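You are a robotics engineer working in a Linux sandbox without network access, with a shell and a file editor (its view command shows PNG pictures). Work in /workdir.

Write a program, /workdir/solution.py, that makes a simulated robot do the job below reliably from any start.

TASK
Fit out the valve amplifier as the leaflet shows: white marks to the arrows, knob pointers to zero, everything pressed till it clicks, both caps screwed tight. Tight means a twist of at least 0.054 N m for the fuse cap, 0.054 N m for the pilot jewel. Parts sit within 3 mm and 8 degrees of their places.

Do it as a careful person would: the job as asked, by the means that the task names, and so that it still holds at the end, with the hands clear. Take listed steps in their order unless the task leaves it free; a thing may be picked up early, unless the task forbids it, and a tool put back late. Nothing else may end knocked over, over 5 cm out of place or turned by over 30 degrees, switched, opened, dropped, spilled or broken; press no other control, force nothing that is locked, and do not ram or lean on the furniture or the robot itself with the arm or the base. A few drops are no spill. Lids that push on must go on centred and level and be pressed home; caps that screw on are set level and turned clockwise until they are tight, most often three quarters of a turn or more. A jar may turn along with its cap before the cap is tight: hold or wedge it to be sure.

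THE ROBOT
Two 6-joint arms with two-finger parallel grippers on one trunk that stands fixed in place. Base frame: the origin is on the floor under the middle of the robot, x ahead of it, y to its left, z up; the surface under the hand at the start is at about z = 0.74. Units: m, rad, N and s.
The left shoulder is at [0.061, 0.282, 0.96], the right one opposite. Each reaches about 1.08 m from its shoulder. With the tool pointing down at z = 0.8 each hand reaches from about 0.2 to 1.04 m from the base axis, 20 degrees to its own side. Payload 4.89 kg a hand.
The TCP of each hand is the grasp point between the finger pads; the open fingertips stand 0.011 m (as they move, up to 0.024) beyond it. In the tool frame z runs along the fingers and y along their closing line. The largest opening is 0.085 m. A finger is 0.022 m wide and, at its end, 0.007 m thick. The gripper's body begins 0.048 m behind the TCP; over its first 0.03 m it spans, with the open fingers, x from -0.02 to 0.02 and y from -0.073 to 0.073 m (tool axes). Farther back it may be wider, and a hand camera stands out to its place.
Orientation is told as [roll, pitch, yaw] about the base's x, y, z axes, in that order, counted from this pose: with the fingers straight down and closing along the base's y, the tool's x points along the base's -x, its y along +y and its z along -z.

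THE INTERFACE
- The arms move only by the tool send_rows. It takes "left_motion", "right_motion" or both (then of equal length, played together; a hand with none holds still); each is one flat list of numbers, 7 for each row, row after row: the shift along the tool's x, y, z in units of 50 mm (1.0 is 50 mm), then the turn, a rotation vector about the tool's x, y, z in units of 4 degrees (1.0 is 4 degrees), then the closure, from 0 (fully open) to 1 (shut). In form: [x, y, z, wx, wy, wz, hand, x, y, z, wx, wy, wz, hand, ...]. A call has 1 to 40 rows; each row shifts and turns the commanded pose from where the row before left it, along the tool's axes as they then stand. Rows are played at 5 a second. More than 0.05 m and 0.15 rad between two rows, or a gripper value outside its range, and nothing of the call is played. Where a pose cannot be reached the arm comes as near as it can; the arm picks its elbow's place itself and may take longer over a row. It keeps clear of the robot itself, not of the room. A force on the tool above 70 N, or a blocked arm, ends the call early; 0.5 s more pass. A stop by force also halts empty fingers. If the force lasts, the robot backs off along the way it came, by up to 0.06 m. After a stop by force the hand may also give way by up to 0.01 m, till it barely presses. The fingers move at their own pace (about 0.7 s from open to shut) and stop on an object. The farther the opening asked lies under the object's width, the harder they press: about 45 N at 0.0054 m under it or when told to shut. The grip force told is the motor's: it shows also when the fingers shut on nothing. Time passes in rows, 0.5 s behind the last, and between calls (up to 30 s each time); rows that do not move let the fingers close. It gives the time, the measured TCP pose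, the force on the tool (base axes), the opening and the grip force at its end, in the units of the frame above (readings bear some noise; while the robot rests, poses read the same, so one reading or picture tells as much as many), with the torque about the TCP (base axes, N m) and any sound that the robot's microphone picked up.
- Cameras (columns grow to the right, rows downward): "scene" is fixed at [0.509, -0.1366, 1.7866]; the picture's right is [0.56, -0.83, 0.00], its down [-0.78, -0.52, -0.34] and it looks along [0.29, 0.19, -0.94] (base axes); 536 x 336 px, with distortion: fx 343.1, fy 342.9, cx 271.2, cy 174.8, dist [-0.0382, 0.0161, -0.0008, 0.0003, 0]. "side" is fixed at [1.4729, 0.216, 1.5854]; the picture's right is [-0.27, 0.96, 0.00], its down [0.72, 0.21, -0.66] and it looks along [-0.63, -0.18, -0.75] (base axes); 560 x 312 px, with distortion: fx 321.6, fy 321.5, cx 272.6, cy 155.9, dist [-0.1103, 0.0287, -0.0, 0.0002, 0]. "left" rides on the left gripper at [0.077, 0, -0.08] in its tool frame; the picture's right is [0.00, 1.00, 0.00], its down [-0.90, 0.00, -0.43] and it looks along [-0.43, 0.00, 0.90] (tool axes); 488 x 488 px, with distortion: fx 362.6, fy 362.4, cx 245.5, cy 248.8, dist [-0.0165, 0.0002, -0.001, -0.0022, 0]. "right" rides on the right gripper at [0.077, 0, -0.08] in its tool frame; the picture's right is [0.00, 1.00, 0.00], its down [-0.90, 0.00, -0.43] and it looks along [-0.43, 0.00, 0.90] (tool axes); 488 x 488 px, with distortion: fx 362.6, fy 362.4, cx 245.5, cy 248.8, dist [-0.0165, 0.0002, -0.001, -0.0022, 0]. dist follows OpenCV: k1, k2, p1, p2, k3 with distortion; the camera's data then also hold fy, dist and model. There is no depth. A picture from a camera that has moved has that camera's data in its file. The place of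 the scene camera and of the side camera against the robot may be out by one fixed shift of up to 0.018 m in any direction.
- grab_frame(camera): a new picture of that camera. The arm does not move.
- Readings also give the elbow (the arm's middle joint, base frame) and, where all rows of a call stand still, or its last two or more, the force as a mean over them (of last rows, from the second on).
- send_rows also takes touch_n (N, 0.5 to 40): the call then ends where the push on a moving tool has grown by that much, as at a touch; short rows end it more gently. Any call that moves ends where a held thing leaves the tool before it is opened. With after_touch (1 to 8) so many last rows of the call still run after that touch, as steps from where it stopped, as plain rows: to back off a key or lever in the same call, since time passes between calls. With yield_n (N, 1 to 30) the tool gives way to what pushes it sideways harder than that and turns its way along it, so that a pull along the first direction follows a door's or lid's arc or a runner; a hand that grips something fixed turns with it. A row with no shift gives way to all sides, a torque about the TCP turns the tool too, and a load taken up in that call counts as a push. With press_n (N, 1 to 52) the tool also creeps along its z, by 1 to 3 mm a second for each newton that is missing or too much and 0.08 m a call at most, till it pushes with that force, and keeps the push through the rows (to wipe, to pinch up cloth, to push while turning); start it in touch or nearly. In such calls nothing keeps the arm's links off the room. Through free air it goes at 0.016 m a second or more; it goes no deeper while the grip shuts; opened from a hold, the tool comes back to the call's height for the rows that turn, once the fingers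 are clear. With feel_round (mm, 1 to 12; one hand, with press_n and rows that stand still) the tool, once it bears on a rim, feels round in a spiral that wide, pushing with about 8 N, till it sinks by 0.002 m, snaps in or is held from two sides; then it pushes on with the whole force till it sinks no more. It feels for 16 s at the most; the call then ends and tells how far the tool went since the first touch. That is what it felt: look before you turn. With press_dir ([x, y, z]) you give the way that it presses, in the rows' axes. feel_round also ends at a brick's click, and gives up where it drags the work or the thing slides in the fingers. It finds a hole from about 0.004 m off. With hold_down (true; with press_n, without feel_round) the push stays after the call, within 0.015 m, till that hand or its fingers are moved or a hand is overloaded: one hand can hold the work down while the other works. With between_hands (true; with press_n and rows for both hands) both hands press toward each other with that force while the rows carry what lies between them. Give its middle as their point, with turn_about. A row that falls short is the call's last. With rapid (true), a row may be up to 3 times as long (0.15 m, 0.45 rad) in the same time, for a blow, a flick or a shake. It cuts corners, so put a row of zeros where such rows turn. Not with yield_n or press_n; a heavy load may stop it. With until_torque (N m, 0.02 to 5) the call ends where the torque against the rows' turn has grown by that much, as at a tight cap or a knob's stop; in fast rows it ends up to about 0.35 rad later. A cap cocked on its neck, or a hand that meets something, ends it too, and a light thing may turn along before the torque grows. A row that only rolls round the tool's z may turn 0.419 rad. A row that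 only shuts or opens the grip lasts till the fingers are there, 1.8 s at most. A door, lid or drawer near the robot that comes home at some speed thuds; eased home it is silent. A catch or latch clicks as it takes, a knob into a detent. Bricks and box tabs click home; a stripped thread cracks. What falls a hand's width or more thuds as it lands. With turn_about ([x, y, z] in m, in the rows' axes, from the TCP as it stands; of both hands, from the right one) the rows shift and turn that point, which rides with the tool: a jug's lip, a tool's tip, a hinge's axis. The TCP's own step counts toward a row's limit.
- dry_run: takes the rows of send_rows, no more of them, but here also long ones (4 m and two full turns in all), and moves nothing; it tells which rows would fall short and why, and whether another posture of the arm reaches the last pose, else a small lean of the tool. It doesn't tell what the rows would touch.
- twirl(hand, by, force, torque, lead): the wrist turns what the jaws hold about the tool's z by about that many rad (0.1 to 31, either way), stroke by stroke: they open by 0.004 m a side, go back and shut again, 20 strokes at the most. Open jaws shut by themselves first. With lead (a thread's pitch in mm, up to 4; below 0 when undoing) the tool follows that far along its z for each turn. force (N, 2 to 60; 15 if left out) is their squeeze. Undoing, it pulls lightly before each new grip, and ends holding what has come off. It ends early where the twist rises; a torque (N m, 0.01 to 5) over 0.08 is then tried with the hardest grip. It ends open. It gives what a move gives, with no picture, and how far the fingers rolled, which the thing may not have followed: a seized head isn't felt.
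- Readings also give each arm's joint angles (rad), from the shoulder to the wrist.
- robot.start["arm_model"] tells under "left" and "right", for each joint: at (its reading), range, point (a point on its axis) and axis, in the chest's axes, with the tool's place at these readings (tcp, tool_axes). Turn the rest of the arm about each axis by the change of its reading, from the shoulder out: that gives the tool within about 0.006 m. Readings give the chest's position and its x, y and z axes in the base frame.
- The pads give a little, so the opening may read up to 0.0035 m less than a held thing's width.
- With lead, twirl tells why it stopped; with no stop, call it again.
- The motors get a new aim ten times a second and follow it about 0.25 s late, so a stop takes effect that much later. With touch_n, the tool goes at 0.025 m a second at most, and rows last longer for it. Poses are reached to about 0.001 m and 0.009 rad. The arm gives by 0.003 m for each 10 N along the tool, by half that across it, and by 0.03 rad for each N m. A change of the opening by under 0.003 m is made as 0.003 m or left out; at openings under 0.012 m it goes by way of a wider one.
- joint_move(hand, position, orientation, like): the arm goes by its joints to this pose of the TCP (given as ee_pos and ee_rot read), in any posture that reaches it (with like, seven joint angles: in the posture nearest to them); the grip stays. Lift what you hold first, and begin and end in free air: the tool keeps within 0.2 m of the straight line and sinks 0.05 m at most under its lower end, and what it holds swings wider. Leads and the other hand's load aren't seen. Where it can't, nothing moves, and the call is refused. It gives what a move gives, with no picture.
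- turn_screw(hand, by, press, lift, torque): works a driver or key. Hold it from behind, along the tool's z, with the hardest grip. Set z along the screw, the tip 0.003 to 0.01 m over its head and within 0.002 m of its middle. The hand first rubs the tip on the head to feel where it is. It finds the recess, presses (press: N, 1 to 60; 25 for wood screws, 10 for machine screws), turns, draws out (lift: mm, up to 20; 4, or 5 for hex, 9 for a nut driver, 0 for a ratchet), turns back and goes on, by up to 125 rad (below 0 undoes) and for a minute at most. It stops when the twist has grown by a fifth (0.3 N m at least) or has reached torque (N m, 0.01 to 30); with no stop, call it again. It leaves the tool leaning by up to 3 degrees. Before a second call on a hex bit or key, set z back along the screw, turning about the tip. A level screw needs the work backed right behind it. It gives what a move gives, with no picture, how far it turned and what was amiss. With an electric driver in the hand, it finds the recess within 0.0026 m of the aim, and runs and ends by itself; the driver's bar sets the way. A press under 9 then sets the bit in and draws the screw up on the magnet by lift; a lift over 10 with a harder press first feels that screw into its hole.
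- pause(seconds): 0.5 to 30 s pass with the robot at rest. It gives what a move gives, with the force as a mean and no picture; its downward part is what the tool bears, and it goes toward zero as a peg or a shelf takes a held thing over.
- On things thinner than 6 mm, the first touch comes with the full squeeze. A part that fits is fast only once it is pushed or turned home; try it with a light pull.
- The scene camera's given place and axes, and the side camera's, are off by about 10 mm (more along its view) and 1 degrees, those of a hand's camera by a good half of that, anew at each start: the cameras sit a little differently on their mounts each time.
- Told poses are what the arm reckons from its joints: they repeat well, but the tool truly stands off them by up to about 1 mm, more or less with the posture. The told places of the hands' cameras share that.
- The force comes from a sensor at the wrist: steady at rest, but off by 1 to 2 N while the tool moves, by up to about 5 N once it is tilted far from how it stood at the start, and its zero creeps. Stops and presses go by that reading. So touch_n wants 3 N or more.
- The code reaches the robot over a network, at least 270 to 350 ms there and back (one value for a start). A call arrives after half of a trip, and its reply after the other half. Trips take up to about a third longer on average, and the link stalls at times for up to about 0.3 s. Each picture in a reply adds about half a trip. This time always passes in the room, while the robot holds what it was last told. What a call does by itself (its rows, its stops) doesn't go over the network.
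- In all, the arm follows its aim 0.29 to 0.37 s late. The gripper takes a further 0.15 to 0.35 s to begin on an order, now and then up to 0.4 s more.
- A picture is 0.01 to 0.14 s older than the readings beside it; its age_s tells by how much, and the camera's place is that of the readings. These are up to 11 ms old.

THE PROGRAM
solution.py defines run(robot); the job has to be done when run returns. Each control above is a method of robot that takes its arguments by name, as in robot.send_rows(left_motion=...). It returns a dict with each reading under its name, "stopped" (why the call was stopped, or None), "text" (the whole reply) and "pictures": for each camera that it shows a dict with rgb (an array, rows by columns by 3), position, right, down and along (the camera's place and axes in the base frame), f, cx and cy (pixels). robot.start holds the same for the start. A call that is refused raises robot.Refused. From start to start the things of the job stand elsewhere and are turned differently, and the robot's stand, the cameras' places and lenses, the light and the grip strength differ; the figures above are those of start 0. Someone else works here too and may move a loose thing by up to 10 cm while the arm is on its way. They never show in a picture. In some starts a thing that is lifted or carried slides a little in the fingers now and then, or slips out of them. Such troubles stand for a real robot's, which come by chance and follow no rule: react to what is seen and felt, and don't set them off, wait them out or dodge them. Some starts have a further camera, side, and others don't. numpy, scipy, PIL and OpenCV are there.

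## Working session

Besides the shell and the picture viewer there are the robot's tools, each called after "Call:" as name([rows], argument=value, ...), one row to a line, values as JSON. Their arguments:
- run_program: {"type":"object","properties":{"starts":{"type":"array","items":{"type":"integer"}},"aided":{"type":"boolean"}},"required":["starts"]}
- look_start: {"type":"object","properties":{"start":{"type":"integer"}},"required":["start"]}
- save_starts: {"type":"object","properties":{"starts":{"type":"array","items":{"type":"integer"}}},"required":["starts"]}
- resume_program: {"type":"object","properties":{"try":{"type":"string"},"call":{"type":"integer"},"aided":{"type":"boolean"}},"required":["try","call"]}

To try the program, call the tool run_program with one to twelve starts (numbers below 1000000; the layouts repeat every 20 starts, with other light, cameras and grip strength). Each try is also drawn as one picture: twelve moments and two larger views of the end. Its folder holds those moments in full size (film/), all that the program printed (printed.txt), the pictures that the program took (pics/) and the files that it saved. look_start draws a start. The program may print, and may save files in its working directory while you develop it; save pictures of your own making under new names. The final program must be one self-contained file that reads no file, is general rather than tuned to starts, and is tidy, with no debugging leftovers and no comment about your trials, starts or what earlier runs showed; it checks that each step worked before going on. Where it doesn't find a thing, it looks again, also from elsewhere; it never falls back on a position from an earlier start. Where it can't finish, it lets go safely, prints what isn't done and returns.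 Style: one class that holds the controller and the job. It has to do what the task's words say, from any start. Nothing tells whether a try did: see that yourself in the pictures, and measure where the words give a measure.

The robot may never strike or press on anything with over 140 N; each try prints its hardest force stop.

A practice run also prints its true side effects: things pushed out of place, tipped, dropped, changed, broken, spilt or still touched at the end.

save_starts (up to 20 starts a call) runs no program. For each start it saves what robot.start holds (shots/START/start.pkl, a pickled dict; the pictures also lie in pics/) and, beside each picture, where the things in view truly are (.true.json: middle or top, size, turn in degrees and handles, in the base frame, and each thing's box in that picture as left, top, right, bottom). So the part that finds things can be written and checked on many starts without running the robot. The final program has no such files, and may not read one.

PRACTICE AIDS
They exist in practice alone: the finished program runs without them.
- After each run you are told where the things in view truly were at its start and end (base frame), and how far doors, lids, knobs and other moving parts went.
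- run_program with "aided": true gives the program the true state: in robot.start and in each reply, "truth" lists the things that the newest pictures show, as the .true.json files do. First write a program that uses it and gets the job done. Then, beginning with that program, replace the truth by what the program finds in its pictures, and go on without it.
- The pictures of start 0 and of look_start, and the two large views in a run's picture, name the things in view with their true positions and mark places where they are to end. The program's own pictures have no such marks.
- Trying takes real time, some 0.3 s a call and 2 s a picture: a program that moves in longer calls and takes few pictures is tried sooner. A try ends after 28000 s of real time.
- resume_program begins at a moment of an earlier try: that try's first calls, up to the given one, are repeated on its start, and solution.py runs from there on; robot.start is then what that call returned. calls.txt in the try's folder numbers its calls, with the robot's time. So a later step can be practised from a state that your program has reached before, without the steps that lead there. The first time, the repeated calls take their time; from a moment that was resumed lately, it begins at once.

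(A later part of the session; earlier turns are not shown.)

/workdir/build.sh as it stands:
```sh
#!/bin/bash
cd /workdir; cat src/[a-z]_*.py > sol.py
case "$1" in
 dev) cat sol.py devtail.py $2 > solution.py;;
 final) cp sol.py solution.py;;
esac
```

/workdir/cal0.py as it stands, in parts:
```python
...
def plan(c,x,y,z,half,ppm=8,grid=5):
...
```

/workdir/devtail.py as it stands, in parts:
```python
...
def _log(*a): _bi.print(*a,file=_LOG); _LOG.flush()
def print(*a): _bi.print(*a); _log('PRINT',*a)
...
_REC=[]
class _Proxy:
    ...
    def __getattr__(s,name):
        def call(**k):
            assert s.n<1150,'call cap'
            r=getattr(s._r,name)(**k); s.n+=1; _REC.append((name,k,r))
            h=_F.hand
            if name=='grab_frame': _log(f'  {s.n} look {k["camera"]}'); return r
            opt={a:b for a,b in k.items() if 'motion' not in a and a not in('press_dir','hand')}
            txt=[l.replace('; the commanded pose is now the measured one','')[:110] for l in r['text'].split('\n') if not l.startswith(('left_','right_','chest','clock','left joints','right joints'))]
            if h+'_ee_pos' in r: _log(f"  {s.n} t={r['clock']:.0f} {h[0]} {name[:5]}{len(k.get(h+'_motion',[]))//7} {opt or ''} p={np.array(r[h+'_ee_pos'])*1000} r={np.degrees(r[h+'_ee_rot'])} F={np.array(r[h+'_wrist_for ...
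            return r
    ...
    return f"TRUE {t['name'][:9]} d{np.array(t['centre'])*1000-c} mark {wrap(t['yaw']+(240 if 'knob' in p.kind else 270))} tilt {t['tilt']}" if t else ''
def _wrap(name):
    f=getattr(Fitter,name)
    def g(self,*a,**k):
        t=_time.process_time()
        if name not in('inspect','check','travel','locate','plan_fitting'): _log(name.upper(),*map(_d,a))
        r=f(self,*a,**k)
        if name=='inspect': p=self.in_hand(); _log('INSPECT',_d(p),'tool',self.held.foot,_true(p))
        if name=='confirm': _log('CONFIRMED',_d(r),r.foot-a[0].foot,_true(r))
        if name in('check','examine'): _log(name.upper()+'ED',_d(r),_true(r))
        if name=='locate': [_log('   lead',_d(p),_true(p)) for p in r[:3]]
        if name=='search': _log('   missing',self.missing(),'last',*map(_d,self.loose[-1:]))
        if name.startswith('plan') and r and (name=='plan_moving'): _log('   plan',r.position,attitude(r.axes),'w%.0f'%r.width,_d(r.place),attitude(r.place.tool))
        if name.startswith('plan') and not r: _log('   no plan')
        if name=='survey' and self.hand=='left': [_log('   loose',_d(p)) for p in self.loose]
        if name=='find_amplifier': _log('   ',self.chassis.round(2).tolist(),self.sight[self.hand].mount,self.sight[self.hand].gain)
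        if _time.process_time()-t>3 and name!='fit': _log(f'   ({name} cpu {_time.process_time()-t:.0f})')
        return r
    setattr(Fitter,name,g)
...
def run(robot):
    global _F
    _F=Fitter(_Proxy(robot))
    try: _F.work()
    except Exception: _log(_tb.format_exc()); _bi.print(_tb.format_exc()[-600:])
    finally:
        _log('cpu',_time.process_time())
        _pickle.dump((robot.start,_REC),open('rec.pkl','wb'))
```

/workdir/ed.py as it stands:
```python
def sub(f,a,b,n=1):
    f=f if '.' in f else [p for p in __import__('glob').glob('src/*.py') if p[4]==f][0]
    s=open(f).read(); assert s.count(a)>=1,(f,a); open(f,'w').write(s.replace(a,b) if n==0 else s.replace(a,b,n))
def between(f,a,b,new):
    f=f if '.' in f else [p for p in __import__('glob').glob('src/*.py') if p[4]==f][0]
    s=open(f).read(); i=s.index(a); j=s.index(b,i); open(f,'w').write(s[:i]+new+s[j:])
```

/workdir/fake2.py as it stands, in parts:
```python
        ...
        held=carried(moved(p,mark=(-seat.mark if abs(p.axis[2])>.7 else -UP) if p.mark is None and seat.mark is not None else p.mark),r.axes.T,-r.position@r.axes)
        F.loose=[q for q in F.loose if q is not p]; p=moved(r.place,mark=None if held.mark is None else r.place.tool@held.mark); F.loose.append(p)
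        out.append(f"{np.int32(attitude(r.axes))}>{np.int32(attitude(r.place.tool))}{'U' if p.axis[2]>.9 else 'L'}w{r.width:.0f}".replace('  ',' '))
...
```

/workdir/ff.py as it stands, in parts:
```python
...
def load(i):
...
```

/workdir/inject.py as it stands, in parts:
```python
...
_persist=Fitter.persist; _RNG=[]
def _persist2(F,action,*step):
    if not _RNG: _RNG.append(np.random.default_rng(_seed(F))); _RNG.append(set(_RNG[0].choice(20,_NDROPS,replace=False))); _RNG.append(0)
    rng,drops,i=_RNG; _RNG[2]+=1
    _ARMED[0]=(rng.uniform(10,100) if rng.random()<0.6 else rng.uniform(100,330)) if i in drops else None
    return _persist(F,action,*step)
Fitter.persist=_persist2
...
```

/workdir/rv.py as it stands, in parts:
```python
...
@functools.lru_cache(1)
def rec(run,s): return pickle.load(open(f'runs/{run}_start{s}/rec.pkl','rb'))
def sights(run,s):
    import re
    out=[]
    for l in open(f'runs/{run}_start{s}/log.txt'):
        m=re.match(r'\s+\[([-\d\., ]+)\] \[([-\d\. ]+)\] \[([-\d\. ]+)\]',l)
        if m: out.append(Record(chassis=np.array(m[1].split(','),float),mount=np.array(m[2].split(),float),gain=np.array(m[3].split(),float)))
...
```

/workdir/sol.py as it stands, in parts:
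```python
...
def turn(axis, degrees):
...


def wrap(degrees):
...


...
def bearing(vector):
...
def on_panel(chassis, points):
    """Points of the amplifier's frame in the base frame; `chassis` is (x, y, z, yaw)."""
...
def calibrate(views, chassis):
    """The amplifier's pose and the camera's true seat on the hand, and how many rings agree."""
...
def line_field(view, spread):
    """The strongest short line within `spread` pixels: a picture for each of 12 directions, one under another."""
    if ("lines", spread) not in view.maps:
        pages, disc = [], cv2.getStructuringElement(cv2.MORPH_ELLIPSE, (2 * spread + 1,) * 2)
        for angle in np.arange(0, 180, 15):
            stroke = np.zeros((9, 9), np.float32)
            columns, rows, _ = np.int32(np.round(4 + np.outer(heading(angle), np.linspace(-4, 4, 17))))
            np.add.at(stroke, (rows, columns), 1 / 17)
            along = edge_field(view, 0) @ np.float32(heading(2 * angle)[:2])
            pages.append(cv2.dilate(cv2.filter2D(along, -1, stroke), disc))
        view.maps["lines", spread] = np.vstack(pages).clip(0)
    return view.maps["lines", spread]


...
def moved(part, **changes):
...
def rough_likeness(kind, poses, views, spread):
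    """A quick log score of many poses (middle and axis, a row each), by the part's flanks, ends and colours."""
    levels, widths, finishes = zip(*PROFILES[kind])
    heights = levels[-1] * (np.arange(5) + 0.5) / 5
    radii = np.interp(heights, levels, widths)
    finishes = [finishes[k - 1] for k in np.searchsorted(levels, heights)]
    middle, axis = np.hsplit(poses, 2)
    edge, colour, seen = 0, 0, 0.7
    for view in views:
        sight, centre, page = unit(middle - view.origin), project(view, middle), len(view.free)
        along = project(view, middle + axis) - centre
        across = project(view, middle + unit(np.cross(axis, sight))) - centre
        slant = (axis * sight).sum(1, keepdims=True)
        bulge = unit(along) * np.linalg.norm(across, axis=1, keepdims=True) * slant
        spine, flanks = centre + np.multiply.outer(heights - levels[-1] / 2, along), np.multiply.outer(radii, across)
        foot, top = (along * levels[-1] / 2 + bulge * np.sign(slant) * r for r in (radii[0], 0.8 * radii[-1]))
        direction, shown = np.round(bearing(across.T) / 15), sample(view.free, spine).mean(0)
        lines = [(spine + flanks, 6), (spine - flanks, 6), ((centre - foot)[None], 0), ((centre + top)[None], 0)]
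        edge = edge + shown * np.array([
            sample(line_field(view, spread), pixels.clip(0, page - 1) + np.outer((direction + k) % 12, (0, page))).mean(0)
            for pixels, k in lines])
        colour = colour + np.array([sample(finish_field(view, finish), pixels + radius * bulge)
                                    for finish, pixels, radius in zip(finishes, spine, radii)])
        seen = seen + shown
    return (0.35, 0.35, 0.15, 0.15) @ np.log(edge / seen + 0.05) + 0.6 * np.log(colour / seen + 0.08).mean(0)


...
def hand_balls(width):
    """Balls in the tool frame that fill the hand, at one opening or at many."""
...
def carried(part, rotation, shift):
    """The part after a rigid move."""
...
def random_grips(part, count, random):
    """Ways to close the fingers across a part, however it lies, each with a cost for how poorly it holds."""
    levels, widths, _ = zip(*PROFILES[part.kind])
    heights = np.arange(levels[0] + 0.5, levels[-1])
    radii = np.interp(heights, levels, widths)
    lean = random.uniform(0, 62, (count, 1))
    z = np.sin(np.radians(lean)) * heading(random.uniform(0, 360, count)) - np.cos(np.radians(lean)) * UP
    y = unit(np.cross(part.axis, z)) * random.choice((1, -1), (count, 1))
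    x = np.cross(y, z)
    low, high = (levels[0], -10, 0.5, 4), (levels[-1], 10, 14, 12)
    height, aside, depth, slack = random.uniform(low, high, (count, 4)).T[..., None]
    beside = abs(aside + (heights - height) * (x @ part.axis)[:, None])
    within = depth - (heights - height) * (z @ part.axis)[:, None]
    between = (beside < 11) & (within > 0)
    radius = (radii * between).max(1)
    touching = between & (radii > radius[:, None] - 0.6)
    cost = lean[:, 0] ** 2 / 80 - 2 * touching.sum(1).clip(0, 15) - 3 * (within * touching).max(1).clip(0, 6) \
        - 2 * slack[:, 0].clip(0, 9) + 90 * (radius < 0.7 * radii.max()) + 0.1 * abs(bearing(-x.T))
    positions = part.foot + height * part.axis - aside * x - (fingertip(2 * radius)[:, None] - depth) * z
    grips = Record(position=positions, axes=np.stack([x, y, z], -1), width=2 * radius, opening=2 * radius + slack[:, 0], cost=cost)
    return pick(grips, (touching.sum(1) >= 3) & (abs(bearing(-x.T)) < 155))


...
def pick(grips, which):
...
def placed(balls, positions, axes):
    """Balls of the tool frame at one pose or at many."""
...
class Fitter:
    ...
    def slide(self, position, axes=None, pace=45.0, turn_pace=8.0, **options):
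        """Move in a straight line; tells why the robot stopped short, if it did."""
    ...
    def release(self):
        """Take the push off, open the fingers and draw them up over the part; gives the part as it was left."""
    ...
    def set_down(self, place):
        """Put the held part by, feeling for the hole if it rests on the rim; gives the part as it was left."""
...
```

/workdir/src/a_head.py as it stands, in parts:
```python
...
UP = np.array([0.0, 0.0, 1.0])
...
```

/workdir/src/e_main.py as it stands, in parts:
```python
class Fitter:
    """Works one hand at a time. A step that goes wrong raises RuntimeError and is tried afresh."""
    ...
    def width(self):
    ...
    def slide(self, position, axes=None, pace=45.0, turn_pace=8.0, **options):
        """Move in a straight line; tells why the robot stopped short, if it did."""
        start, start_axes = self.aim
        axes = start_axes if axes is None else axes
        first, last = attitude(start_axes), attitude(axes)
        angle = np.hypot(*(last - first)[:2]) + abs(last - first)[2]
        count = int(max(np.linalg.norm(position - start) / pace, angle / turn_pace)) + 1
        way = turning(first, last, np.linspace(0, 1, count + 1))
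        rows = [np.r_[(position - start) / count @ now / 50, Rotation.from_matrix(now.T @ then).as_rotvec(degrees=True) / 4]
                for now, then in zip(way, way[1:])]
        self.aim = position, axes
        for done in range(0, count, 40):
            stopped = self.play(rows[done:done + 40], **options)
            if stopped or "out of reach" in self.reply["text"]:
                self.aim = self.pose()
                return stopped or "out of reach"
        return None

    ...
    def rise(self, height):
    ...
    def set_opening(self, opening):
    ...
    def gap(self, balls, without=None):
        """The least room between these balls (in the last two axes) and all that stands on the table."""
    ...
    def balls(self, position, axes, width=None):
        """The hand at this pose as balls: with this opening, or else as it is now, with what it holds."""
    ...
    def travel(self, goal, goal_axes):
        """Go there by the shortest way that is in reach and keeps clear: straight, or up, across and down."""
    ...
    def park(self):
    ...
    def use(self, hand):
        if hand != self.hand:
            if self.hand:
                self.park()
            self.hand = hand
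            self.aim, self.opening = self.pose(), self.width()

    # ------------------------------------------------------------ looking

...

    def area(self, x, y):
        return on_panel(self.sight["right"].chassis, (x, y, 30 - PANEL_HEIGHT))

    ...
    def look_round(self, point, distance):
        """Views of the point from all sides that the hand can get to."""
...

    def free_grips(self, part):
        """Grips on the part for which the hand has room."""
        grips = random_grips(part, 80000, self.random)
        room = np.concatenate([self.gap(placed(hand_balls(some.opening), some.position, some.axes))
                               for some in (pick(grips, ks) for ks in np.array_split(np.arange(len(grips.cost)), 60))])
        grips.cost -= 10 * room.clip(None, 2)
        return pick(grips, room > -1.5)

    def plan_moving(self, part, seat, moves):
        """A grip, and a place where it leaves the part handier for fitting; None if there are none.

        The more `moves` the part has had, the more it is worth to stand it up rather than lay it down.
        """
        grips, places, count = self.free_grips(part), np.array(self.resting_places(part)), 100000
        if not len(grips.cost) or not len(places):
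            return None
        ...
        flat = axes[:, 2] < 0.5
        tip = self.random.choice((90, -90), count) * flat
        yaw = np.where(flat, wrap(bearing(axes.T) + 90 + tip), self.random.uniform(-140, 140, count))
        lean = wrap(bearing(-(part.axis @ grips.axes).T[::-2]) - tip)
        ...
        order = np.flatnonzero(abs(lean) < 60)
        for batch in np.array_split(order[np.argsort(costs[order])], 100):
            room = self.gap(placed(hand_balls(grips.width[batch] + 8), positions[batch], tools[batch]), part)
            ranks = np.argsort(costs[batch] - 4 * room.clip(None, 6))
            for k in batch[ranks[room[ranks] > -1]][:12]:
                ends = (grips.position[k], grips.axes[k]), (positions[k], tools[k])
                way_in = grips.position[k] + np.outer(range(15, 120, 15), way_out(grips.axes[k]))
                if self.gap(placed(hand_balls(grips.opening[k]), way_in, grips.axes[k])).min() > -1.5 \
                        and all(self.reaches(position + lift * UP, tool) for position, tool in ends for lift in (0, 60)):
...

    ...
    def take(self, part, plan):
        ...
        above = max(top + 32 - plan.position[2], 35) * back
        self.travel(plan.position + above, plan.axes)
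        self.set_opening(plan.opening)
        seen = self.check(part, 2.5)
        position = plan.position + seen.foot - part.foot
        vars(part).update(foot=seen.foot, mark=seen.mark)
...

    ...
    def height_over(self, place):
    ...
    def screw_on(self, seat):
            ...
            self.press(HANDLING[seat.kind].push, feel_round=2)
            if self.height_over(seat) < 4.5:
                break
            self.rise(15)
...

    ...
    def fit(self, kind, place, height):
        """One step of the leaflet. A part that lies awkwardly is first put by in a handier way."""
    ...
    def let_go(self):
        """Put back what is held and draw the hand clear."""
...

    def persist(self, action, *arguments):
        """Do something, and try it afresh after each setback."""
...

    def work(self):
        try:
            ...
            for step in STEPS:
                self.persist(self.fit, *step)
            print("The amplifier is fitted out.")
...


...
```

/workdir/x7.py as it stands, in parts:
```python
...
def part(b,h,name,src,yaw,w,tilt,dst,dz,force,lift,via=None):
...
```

View /workdir/v/a.png

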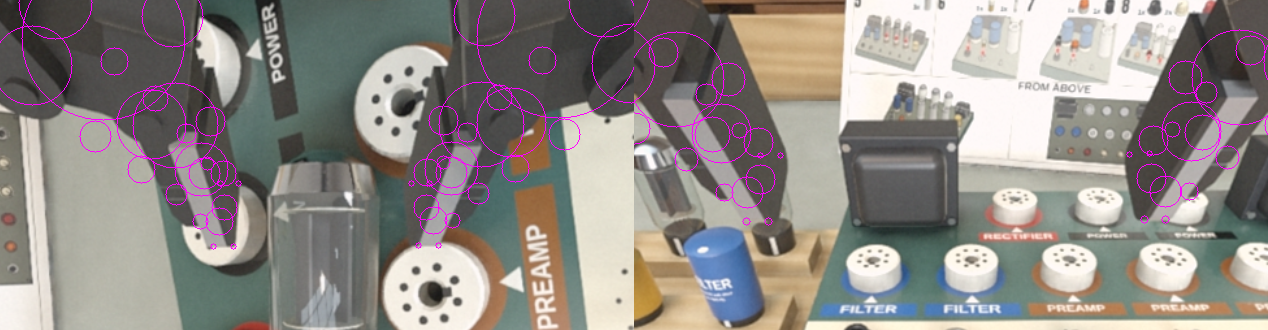

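```bash
cd /workdir && export OMP_NUM_THREADS=1 && python - <<'E'
from ed import *
sub('e',"wrap(bearing(axes.T) + 90 + tip)","wrap(bearing(axes.T) + 90 - tip)")
# memory
sub('c','view.maps["lines", spread] = np.vstack(pages).clip(0)','view.maps["lines", spread] = np.uint8(255 * np.vstack(pages).clip(0, 1))')
sub('c',"return (0.35, 0.35, 0.15, 0.15) @ np.log(edge / seen + 0.05)","return (0.35, 0.35, 0.15, 0.15) @ np.log(edge / seen / 255 + 0.05)")
between('e',"    def free_grips(","    def plan_moving(",'''    def free_grips(self, part):
        """Grips on the part for which the hand has room; the fingertips may just touch what it lies on."""
        batches = []
        for _ in range(150):
            grips = random_grips(part, 500, self.random)
            room = self.gap(placed(hand_balls(grips.opening), grips.position + 2 * UP, grips.axes))
            grips.cost -= 15 * room.clip(None, 3.5)
            batches.append(vars(pick(grips, room > 0)))
        return Record(**{name: np.concatenate([batch[name] for batch in batches]) for name in batches[0]})

''')
between('d',"    cost = lean[:, 0]","    positions = part.foot",'''    hold = (within * touching).max(1)
    cost = lean[:, 0] ** 2 / 80 - 2 * touching.sum(1).clip(0, 15) - 3 * hold.clip(0, 6) - 20 * hold.clip(0, 2.5) \\
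        - 3 * slack[:, 0].clip(0, 9) + 90 * (radius < 0.7 * radii.max()) + 0.1 * abs(bearing(-x.T))
''')
sub('e',"np.array_split(order[np.argsort(costs[order])], 100)","np.array_split(order[np.argsort(costs[order])], 150)")
sub('e',"[ranks[room[ranks] > -1]][:12]","[ranks[room[ranks] > 0]][:8]")
sub('e',"ranks = np.argsort(costs[batch] - 4 * room.clip(None, 6))","ranks = np.argsort(costs[batch] - 6 * room.clip(None, 6))")
sub('e',"room = self.gap(placed(hand_balls(grips.width[batch] + 8), positions[batch], tools[batch]), part)","room = self.gap(placed(hand_balls(grips.width[batch] + 8), positions[batch] + 2 * UP, tools[batch]), part)")
sub('e',"grips.axes[k])).min() > -1.5","grips.axes[k])).min() > 0")
sub('e','''        self.travel(plan.position + above, plan.axes)
        self.set_opening(plan.opening)
''','''        self.set_opening(plan.opening)
        self.travel(plan.position + above, plan.axes)
''')
sub('e','''        start, start_axes = self.aim
        ways = [[''','''        lifts = np.arange(0, 120, 3)
        if lift := lifts[np.argmax(self.gap(self.balls(self.aim[0] + np.outer(lifts, UP), self.aim[1])) > 0)]:
            self.rise(lift)
        start, start_axes = self.aim
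        ways = [[''')
sub('e',"            if self.height_over(seat) < 4.5:\n                break","            if self.height_over(seat) < 6.5:\n                break")
sub('e','''    def area(self, x, y):''','''    def follow_amplifier(self):
        """See whether the board has been pushed; if so, all that stands on it has gone along."""
        views = self.look_round(on_panel(self.chassis, (-40, 0, 0)), 260)
        chassis, _, agreeing = calibrate(views, self.chassis)
        yaw = chassis[3] - self.chassis[3]
        rotation = turn(UP, yaw)
        shift = (chassis[:3] - rotation @ self.chassis[:3]) * (1, 1, 0)
        if agreeing >= 12 and np.linalg.norm((chassis - self.chassis) * (1, 1, 0, 3)) > 2:
            for sight in self.sight.values():
                sight.chassis = np.r_[rotation @ sight.chassis[:3] + shift, sight.chassis[3] + yaw]
            for parts in (self.loose, self.fitted, self.stands):
                parts[:] = [carried(part, rotation, shift) for part in parts]

    def area(self, x, y):''')
between('e',"    def persist(","    def work(",'''    def persist(self, step):
        """Do a step, and try it afresh after each setback."""
        for setbacks in range(8):
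            try:
                if setbacks:
                    self.let_go()
                    self.follow_amplifier()
                return self.fit(*step)
            except RuntimeError as setback:
                print(f"Setback: {setback}.")
        raise RuntimeError("too many setbacks")

''')
sub('e',"self.persist(self.fit, *step)","self.persist(step)")
sub('e','''        try:
            self.park()
        except RuntimeError as reason:
            print(f"The hand could not be parked: {reason}.")
''','''        for action in (self.let_go, self.park):
            try:
                action()
            except (RuntimeError, self.robot.Refused) as reason:
                print(f"The hand could not be drawn clear: {reason}.")
''')
sub('inject.py',"def _persist2(F,action,*step):","def _persist2(F,step):")
sub('inject.py',"return _persist(F,action,*step)","return _persist(F,step)")
sub('devtail.py',"s.n+=1; _REC.append((name,k,r))","s.n+=1; _pickle.dump((name,k,r),_RECF); _REC[:]=_REC[-2:]+[(name,k,r)]")
sub('devtail.py',"_REC=[]\n","_REC=[]; _RECF=open('rec.pkl','wb')\n")
sub('devtail.py',"    _F=Fitter(_Proxy(robot))\n","    _pickle.dump(robot.start,_RECF); _F=Fitter(_Proxy(robot))\n")
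sub('devtail.py',"        _log('cpu',_time.process_time())\n        _pickle.dump((robot.start,_REC),open('rec.pkl','wb'))","        import resource; _log('cpu',_time.process_time(),'MB',resource.getrusage(0).ru_maxrss//1000); _RECF.close()")
sub('devtail.py',"'plan_fitting'):\n    if hasattr","'plan_fitting','follow_amplifier'):\n    if hasattr")
sub('devtail.py',"        if name=='search':","        if name=='follow_amplifier': _log('   chassis',self.chassis,_CAL[0][0],_CAL[0][2])\n        if name=='search':")
sub('devtail.py',"def _wrap(name):","_cal=calibrate; _CAL=[0]\ndef calibrate(*a): _CAL[0]=_cal(*a); return _CAL[0]\ndef _wrap(name):")
sub('rv.py',"def rec(run,s): return pickle.load(open(f'runs/{run}_start{s}/rec.pkl','rb'))","""def rec(run,s):
    f=open(f'runs/{run}_start{s}/rec.pkl','rb'); st=pickle.load(f); R=[]
    if isinstance(st,tuple): return st
    try:
        while True: R.append(pickle.load(f))
    except Exception: return st,R""")
sub('fake2.py',"        F.loose=[q for q in F.loose if q is not p]; p=moved(r.place","        assert np.linalg.norm(r.place.tool@held.axis-r.place.axis)<0.05\n        F.loose=[q for q in F.loose if q is not p]; p=moved(r.place")
E
sed -n '/def let_go/,/def persist/p' src/e_main.py; ./build.sh;  (python fake2.py "range(0,30)" > /tmp/a.txt &  python fake2.py "range(30,61)" > /tmp/b.txt; wait); cat /tmp/a.txt /tmp/b.txt | grep -v "] FIT 0s" | cut -c1-140
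```

```text
    def let_go(self):
        """Put back what is held and draw the hand clear."""
        if self.held:
            self.set_down(moved(self.home, mark=None))
        else:
            self.set_opening(max(self.opening, self.width() + 8))
            self.rise(40)

    def persist(self, step):
0 power v 90 [875  73 814] [ 7 -14 92]>[ 6 -4 55]Lw37 [ 27 -33 60]>[-48  5 83]Uw37 FIT 26s
1 preamp  82 [904 -77 817] [ -5 -11 -1]>[ -2  2 -125]Lw31 [ 51 -23 -133]>[ 32 -12 69]Uw28 FIT 23s
2 preamp  93 [ 879 -238  763] [  9  16 -101]>[ 7  4 -54]Lw31 [-32 -25 123]>[48 5 96]Uw28 FIT 26s
4 red kno 180 [ 782 -267  759] [ 43 -38 -131]>[ 25 18 125]Lw27 [-34 -36 -61]>[ 32 25 -51]Uw21 FIT 21s
5 power v 92 [1035  259  758] [ 1 -36 -88]>[-3 2 54]Lw37 [ 48 -24 49]>[ 35  -8 -102]Uw37 FIT 23s
6 shield 127 [ 789 -205  790] [18 -2 81]>[ 15 11 -55]Lw36 [-35 -24 -54]>[-1 46 1]Uw36 FIT 23s
7 shield 26 [ 817 -229  795] [-11 -14 -5]>[ 0 7 -3]Uw36 FIT 10s
9 red kno 0 [ 763 -140  807] [-10  0 -91]>[10 0 88]Uw22 FIT 8s
10 power v 92 [884  24 814] [-45 -4 74]>[-48 -4 -85]Uw37 FIT 12s
12 can 90 [841 292 781] [-43  1 98]>[ -40  24 -121]Uw34 FIT 12s
13 can 11 [838 223 791] [ 0 -1 94]>[ 10  0 -85]Uw34 FIT 10s
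15 power v 89 [856 222 777] [-49 -3  2]>[ 2 -2 55]Lw37 [ 28 -31 59]>[-48  3 85]Uw37 FIT 15s
16 preamp  95 [ 871 -135  811] other NONE 29s
18 shield 90 [ 837 -233  768] [-31 -16 85]>[58 2 92]Uw36 FIT 11s
19 jewel 92 [727 234 759] [ 14 -41 29]>[ 6 48 -7]Uw20 FIT 8s
20 preamp  95 [ 881 -198  763] [ 0 -8 81]>[ 4  2 125]Lw28 [-38 -31 -57]>[ 40  0 -88]Uw28 FIT 23s
22 bulb 87 [733 222 753] [-35 -27 103]>[ 1 -44  1]Uw11 FIT 12s
23 jewel 92 [663 116 759] [-23 31 29]>[-36 -39 -42]Uw20 FIT 9s
25 input t 90 [825 -74 828] [ 4 -2 76]>[ -3 -2 -55]Lw34 [-43 -28 126]>[ -34  15 -114]Uw34 FIT 26s
26 shield 90 [ 840 -220  768] [ 51 -1 -89]>[ 2 -38  3]Uw36 FIT 12s
27 fuse 90 [780 218 752] [-15 -6 -58]>[ -13  9 -125]Lw6 [ 28 -24 56]>[-30 42 35]Uw6 FIT 22s
28 fuse ca 88 [714 235 758] [ 6 -35 13]>[-2 51 2]Uw19 FIT 6s
31 input t 165 [841 224 784] [-43 -3 -87]>[-26 18 55]Lw34 [ 30 -25 56]>[-50  1 88]Uw34 FIT 27s
32 preamp  95 [869 -43 811] [-15 -18 -90]>[ -9 -6 -55]Lw28 [-31 -24 -55]>[ 49 -7 -98]Uw28 FIT 26s
33 preamp  93 [ 810 -184  763] other NONE 20s
34 preamp  71 [ 890 -258  774] [ 3 11 -2]>[58 4 94]Uw28 FIT 8s
36 preamp  92 [841 -34 825] [-42 -17 87]>[48 2 93]Uw28 FIT 15s
37 shield 90 [ 735 -233  766] [-26 -36 -41]>[ 0 45 1]Uw36 FIT 13s
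38 bulb 87 [780 229 753] [-26 36  5]>[ 0 -46  0]Uw11 FIT 7s
40 fuse ca 0 [751 215 761] [ 1  0 -90]>[ 0 1 -4]Uw19 FIT 9s
41 input t 111 [794 328 772] [ 4 -55 -13]>[-57  3 86]Uw34 FIT 7s
42 can 44 [842 228 796] [ 12  0 101]>[ 30  7 -75]Uw34 FIT 11s
43 preamp  95 [779 -35 811] [-47 -36 -64]>[ 35  5 -80]Uw28 FIT 11s
45 bulb 87 [805 231 753] [-14 -7 52]>[-2 1 55]Lw11 [ 48 -35 -123]>[ 0 -30  0]Uw11 FIT 22s
46 power v 90 [874 -13 815] [ -7 -6 -75]>[ -7 -5 -54]Lw37 [-35 -22 -54]>[-47 -2 92]Uw37 FIT 21s
47 rectifi 84 [882 281 768] [ 6  1 -82]>[ 10  -7 -125]Lw32 [ 28 -44 -112]>[-42  5 -97]Uw42 FIT 23s
48 input t 21 [838 159 840] [ 16  9 -139]>[ 4 -5 39]Uw34 FIT 11s
49 bulb 87 [766 220 754] [ 5 18 79]>[  0  0 -125]Lw11 [ 36 -28 56]>[-19 38 27]Uw11 FIT 22s
50 fuse 90 [756 181 800] [ 0 0 64]>[ 0 0 54]Lw6 [ 28 -24 56]>[-30 42 35]Uw6 FIT 21s
52 input t 90 [885  88 813] [ 27 -22 80]>[-59 -5 95]Uw34 FIT 12s
55 red kno 97 [751 -49 809] [-47 -28 -48]>[-3 40 5]Uw21 FIT 10s
56 power v 45 [905   5 842] [ 27 -6 -83]>[-14 -10 -55]Lw37 [-40 -19 -51]>[-43 -13 106]Uw37 FIT 26s
59 shield 90 [ 833 -285  767] [ 5 -45  0]>[ 9 44 -11]Uw36 FIT 6s
```

```bash
cd /workdir && export OMP_NUM_THREADS=1 && python - <<'E'
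from ed import *
between('e',"    def let_go(","    def persist(",'''    def let_go(self):
        """Put back what is held or, failing that, put it down where it is; then draw the hand clear."""
        try:
            if self.held:
                self.set_down(moved(self.home, mark=None))
        except RuntimeError as setback:
            print(f"Setback: {setback}.")
        if self.held:
            self.slide(self.aim[0] - 200 * UP, pace=4, touch_n=4)
            self.release()
        self.set_opening(max(self.opening, self.width() + 8))
        self.slide(self.aim[0] + 40 * UP, pace=15)

''')
E
./build.sh dev inject.py; rm -rf runs/017_start[1-35-7] runs/018_start*/pics runs/01[0-6]_start*/pics runs/01[0-7]_start*/film
```

```text
(no output)
```

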